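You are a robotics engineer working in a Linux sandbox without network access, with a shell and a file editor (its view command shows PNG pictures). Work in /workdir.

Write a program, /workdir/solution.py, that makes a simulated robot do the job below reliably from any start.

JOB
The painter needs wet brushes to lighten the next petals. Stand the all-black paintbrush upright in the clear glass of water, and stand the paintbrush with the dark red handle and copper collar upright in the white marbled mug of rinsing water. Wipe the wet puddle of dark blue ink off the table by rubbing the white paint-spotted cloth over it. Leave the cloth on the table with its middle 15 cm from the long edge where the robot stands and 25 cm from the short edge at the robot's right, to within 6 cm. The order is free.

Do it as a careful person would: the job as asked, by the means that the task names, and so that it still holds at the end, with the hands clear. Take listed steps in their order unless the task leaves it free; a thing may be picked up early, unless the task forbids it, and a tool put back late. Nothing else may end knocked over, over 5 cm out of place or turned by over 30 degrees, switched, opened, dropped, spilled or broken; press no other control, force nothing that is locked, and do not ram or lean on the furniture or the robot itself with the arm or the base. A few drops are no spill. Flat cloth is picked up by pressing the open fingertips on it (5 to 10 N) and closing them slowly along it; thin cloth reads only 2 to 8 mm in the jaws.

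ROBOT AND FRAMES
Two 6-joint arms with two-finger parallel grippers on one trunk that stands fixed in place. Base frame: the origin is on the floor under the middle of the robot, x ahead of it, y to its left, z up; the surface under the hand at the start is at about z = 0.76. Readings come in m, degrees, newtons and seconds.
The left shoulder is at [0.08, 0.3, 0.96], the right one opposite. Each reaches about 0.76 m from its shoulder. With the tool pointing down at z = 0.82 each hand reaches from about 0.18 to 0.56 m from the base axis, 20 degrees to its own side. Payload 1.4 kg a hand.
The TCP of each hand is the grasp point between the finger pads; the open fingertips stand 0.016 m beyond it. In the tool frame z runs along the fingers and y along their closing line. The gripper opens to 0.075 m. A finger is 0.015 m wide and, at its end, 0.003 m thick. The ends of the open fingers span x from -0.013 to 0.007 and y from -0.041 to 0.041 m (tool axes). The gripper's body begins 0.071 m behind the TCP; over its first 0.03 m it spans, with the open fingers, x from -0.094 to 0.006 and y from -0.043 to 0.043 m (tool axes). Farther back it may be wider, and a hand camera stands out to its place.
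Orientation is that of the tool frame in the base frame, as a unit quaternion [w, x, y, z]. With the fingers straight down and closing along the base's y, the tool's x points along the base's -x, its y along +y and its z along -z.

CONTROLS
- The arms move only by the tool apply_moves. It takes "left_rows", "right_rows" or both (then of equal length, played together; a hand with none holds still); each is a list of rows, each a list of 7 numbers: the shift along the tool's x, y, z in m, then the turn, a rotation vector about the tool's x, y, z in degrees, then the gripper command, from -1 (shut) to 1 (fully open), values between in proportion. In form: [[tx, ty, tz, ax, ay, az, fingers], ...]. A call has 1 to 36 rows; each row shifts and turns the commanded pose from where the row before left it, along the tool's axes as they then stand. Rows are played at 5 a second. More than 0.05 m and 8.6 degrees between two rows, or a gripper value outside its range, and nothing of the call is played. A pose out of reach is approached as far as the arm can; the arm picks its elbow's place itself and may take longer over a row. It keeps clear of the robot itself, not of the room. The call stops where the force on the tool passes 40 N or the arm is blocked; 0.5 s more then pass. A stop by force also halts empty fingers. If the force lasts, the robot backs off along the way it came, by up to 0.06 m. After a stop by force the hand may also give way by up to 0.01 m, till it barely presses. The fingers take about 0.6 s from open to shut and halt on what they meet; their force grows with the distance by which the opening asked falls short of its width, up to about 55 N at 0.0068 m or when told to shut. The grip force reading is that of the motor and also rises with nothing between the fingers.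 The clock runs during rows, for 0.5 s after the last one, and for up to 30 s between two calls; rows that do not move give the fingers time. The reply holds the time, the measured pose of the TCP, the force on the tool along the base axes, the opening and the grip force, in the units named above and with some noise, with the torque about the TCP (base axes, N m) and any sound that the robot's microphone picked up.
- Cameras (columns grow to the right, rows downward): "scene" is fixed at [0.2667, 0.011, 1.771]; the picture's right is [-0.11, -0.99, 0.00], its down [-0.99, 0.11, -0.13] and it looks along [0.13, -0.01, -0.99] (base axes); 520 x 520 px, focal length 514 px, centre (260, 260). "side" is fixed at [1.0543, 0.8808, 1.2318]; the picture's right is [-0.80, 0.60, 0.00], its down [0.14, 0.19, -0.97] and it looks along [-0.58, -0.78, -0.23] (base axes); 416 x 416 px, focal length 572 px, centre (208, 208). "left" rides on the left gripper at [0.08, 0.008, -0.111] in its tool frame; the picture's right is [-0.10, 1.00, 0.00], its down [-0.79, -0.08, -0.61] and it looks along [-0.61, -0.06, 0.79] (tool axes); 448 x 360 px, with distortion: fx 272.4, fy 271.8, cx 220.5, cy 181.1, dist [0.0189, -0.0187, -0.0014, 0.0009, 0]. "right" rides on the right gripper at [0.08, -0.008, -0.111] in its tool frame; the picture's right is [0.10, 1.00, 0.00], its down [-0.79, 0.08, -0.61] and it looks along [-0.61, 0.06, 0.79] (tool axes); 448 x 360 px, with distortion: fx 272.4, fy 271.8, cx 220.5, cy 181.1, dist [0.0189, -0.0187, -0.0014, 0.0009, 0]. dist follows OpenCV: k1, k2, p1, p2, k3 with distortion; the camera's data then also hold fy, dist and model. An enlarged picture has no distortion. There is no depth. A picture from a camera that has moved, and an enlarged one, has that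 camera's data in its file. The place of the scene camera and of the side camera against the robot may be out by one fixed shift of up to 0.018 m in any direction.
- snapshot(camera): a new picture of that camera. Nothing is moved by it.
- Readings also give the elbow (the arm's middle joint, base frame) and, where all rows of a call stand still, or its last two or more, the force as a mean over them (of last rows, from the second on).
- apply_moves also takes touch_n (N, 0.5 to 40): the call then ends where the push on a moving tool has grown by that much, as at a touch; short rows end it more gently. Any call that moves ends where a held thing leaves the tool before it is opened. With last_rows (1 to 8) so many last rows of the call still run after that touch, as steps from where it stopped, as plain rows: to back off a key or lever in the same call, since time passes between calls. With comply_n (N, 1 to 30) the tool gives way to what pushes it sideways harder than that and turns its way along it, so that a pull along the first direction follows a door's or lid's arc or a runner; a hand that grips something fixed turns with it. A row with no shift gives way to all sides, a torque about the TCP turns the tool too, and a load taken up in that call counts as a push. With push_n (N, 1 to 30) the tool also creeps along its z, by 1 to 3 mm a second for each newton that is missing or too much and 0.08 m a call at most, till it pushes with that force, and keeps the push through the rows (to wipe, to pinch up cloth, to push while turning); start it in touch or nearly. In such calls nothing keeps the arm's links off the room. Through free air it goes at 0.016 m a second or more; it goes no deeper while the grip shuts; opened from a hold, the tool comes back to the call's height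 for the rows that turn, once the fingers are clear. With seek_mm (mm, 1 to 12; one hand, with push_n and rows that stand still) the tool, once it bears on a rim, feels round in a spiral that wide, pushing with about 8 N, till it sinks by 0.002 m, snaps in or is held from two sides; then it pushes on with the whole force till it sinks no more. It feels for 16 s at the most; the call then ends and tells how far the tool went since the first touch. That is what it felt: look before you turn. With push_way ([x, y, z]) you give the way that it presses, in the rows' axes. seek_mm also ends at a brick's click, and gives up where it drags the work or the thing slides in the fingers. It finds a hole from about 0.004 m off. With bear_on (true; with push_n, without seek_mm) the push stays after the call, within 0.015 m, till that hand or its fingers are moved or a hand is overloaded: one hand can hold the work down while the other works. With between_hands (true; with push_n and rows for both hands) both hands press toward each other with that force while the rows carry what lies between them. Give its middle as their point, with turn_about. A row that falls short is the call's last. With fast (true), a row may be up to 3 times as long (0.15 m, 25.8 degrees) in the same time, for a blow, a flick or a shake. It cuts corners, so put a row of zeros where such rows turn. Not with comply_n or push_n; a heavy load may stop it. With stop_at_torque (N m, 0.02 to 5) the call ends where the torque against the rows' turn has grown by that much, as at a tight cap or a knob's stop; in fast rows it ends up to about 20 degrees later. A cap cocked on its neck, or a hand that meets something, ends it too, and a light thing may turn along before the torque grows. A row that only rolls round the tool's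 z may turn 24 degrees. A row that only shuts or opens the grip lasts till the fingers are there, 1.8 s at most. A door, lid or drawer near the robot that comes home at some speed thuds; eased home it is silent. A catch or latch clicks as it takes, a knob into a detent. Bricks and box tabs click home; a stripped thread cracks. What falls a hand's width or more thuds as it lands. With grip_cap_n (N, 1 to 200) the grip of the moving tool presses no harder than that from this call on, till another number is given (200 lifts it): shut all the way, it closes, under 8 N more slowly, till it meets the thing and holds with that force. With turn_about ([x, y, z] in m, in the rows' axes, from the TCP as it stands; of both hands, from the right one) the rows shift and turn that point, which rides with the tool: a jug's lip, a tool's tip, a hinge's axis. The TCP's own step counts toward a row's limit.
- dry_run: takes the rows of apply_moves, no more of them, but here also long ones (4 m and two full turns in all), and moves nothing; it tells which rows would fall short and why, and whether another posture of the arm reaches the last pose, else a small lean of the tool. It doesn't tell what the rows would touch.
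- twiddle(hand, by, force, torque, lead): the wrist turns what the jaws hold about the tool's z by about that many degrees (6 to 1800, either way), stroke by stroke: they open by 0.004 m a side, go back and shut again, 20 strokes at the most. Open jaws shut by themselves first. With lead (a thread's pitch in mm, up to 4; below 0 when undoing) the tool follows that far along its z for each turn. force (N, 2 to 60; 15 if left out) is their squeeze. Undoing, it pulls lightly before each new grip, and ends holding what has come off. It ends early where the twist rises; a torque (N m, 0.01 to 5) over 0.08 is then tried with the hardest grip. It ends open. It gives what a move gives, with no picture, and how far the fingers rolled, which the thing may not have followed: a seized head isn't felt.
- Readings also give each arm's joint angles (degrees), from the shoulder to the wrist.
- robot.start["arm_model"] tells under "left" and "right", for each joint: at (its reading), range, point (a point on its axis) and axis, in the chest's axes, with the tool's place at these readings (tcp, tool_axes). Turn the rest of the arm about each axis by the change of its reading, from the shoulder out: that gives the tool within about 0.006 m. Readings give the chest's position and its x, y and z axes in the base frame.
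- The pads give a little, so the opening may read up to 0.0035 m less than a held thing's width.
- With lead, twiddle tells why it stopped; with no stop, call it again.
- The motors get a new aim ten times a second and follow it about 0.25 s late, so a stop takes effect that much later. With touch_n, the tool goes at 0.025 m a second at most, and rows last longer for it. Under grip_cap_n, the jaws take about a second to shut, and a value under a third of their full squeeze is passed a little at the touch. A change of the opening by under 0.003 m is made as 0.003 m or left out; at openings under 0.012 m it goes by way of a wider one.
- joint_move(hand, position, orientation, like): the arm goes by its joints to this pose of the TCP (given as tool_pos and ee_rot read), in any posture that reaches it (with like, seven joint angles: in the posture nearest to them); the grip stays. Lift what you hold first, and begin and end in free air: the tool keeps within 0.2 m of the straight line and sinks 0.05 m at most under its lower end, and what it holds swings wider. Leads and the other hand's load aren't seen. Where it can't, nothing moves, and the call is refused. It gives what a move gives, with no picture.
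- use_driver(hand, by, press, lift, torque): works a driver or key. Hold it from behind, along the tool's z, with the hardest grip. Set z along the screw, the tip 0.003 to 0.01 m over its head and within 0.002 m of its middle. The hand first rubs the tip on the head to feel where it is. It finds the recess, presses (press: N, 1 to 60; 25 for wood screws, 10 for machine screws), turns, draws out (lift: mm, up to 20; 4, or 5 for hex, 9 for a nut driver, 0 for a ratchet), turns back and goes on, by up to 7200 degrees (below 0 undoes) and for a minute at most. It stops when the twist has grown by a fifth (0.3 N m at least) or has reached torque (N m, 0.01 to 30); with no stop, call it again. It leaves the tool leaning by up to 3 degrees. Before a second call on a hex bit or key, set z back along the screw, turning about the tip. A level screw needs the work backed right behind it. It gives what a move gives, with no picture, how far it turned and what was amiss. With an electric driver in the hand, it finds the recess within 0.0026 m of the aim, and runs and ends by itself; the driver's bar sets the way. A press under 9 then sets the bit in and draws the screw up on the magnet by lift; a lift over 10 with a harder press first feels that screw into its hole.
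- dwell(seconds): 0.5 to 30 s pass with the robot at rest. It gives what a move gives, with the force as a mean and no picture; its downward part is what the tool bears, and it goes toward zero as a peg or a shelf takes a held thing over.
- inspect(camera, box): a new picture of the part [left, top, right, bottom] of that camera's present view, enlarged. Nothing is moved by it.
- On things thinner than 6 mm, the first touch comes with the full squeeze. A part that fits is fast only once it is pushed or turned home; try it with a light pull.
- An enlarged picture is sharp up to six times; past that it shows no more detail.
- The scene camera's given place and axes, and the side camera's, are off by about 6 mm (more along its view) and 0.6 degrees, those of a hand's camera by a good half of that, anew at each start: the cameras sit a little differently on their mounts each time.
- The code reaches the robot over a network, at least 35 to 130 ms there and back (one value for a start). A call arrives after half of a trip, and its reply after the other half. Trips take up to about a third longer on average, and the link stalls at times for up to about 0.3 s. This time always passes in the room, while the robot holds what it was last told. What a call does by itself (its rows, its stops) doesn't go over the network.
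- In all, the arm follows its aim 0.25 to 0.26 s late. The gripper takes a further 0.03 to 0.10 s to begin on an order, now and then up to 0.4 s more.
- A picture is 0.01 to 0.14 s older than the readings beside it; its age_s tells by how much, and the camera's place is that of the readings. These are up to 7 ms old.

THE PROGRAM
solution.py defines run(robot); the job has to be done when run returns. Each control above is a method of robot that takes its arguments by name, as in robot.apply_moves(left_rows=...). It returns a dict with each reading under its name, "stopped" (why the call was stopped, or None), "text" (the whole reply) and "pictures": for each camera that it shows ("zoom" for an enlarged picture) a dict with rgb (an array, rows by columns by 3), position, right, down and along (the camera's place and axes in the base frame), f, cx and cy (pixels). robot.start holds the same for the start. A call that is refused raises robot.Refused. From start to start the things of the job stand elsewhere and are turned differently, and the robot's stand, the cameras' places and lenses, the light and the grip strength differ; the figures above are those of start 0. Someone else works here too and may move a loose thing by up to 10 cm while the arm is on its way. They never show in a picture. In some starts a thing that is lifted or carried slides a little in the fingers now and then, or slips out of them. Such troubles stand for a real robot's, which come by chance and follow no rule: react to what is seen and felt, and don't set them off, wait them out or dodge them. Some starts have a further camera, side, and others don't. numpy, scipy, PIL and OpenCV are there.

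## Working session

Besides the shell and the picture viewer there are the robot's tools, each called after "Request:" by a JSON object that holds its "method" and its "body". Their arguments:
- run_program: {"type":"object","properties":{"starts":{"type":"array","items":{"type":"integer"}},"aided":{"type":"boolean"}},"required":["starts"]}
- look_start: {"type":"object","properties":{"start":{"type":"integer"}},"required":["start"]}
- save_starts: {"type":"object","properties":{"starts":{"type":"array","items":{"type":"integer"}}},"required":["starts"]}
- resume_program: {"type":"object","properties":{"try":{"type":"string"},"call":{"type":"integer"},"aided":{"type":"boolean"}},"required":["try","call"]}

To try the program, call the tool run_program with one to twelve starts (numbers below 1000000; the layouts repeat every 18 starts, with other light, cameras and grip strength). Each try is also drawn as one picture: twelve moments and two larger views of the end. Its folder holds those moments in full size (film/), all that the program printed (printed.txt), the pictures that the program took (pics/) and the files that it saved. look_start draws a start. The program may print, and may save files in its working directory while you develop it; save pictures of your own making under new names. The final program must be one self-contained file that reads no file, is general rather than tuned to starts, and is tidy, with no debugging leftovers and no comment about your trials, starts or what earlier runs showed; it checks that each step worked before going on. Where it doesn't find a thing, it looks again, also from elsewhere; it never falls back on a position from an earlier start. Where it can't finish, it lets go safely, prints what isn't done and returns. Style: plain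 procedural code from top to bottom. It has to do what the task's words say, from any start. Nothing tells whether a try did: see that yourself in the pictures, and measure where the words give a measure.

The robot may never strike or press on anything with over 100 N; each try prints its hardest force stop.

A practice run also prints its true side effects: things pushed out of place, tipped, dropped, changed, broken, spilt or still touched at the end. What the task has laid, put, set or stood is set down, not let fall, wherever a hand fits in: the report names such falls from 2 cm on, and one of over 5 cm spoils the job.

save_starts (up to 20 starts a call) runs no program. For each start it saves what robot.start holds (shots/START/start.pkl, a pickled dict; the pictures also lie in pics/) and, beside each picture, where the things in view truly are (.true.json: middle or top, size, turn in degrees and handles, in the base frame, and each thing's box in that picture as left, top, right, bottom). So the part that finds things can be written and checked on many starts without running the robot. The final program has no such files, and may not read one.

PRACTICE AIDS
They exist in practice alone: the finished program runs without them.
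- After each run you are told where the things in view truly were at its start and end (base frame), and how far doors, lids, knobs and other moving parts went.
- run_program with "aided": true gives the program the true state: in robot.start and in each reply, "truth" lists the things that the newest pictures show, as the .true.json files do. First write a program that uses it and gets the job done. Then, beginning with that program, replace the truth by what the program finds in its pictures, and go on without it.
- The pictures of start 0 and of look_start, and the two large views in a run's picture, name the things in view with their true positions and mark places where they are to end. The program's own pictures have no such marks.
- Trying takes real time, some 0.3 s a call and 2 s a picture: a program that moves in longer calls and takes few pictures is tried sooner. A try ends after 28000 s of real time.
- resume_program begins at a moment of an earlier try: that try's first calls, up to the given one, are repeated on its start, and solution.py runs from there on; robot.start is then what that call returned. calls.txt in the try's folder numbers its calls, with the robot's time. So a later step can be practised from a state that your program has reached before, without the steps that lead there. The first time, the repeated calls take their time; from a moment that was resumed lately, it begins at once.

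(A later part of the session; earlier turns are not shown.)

Request:
{"method": "resume_program", "body": {"try": "039_start761066", "call": 45, "aided": true}}

```text
start 761066: the program ran to its end; ended at 99 s after 1 calls; force stops 0; side effects: brush red is still touched; picture: runs/043_start761066/film.png
truly, at the start (base frame, m): black round brush middle [0.326, 0.12, 0.764], turned -90.0 degrees; water glass middle [0.594, -0.149, 0.806], turned -28.0 degrees; dark red round brush middle [0.371, 0.05, 0.764], turned -90.0 degrees; marbled mug middle [0.602, -0.007, 0.807], turned -104.0 degrees; blotting cloth middle [0.363, -0.222, 0.763], its own corners [[0.271, -0.143, 0.763], [0.284, -0.31, 0.763], [0.45, -0.299, 0.766], [0.438, -0.133, 0.763]], 100% lying open; white table top [0.725, 0.3, 0.76], turned -90.0 degrees; burnt sienna paint pan middle [0.551, 0.288, 0.766], turned -101.0 degrees; blue grey paint pan middle [0.544, 0.25, 0.766], turned -101.0 degrees; sap green paint pan middle [0.558, 0.326, 0.766], turned -101.0 degrees; lamp black paint pan middle [0.537, 0.212, 0.766], turned -101.0 degrees; folding palette middle [0.574, 0.303, 0.766], turned -101.0 degrees; turquoise paint pan middle [0.566, 0.364, 0.766], turned -101.0 degrees; brush tuft middle [0.426, 0.12, 0.764], turned to -0.0 degrees (shut 0.0, open 75.0); scarlet paint pan middle [0.59, 0.281, 0.766], turned -101.0 degrees; rose paint pan middle [0.582, 0.243, 0.766], turned -101.0 degrees; orange paint pan middle [0.597, 0.319, 0.766], turned -101.0 degrees
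truly, at the end (base frame, m): black round brush middle [0.326, 0.12, 0.764], turned -90.0 degrees; water glass middle [0.594, -0.149, 0.806], turned -28.0 degrees; dark red round brush middle [0.378, 0.047, 0.764], turned -99.0 degrees; marbled mug middle [0.602, -0.007, 0.807], turned -104.0 degrees; blotting cloth middle [0.363, -0.222, 0.763], its own corners [[0.271, -0.143, 0.763], [0.284, -0.31, 0.763], [0.45, -0.299, 0.766], [0.438, -0.133, 0.763]], 100% lying open; white table top [0.725, 0.3, 0.76], turned -90.0 degrees; lamp black paint pan middle [0.537, 0.212, 0.766], turned -101.0 degrees; violet paint pan middle [0.575, 0.205, 0.766], turned -101.0 degrees; blue grey paint pan middle [0.544, 0.25, 0.766], turned -101.0 degrees; rose paint pan middle [0.582, 0.243, 0.766], turned -101.0 degrees; burnt sienna paint pan middle [0.551, 0.288, 0.766], turned -101.0 degrees; scarlet paint pan middle [0.59, 0.281, 0.766], turned -101.0 degrees; folding palette middle [0.574, 0.303, 0.766], turned -101.0 degrees; sap green paint pan middle [0.558, 0.326, 0.766], turned -101.0 degrees; orange paint pan middle [0.597, 0.319, 0.766], turned -101.0 degrees; turquoise paint pan middle [0.566, 0.364, 0.766], turned -101.0 degrees
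truly, parts that move: brush tuft turns from 0 (shut) to 75 (open) degrees: -0 at the start, -0 to -0 on the way, -0 at the end
{'stopped': None, 'right_tool_pos': [0.3343, 0.0539, 0.7766], 'right_ee_rot': [-0.015, 0.995, -0.099, 0.008], 'right_ft_force': [0.1, 0.1, 3.1], 'right_mean force': [-0.5, -0.56, 3.37], 'right_ft_torque': [-0.01, 0.01, -0.06], 'right_grip_width': 0.0048, 'right_finger_force': 27.7, 'right_joint angles': [57.6, 44.9, 0.0, 90.2, 43.0, 90.1, -111.0], 'right_elbow': [0.1709, -0.1258, 1.1473], "right joints allow a turn about the tool's z of": [230.0, 0.0]}
[([0.378, 0.047, 0.764], -99.0, 89)]
{'stopped': None}
[([0.378, 0.047, 0.764], -99.0, 89)]
```

```bash
cd /workdir && cp tmp/final_v3.py solution.py && cmp solution.py runs/040_start933304/solution.py && echo restored; ls -d runs/04[1-9]*/pics/*right.png
```

```text
restored
runs/041_start761066/pics/035_right.png
runs/042_start761066/pics/038_right.png
runs/043_start761066/pics/061_right.png
```

```bash
cd /workdir && cmp solution.py runs/039_start335648/solution.py && cmp solution.py runs/040_start933304/solution.py && python3 -c "import solution; print(solution.run)" && grep -c -E "DEBUG|truth|open\(" solution.py; wc -l solution.py
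```

```text
<function run at 0x7f2d29d63100>
0
1259 solution.py
```

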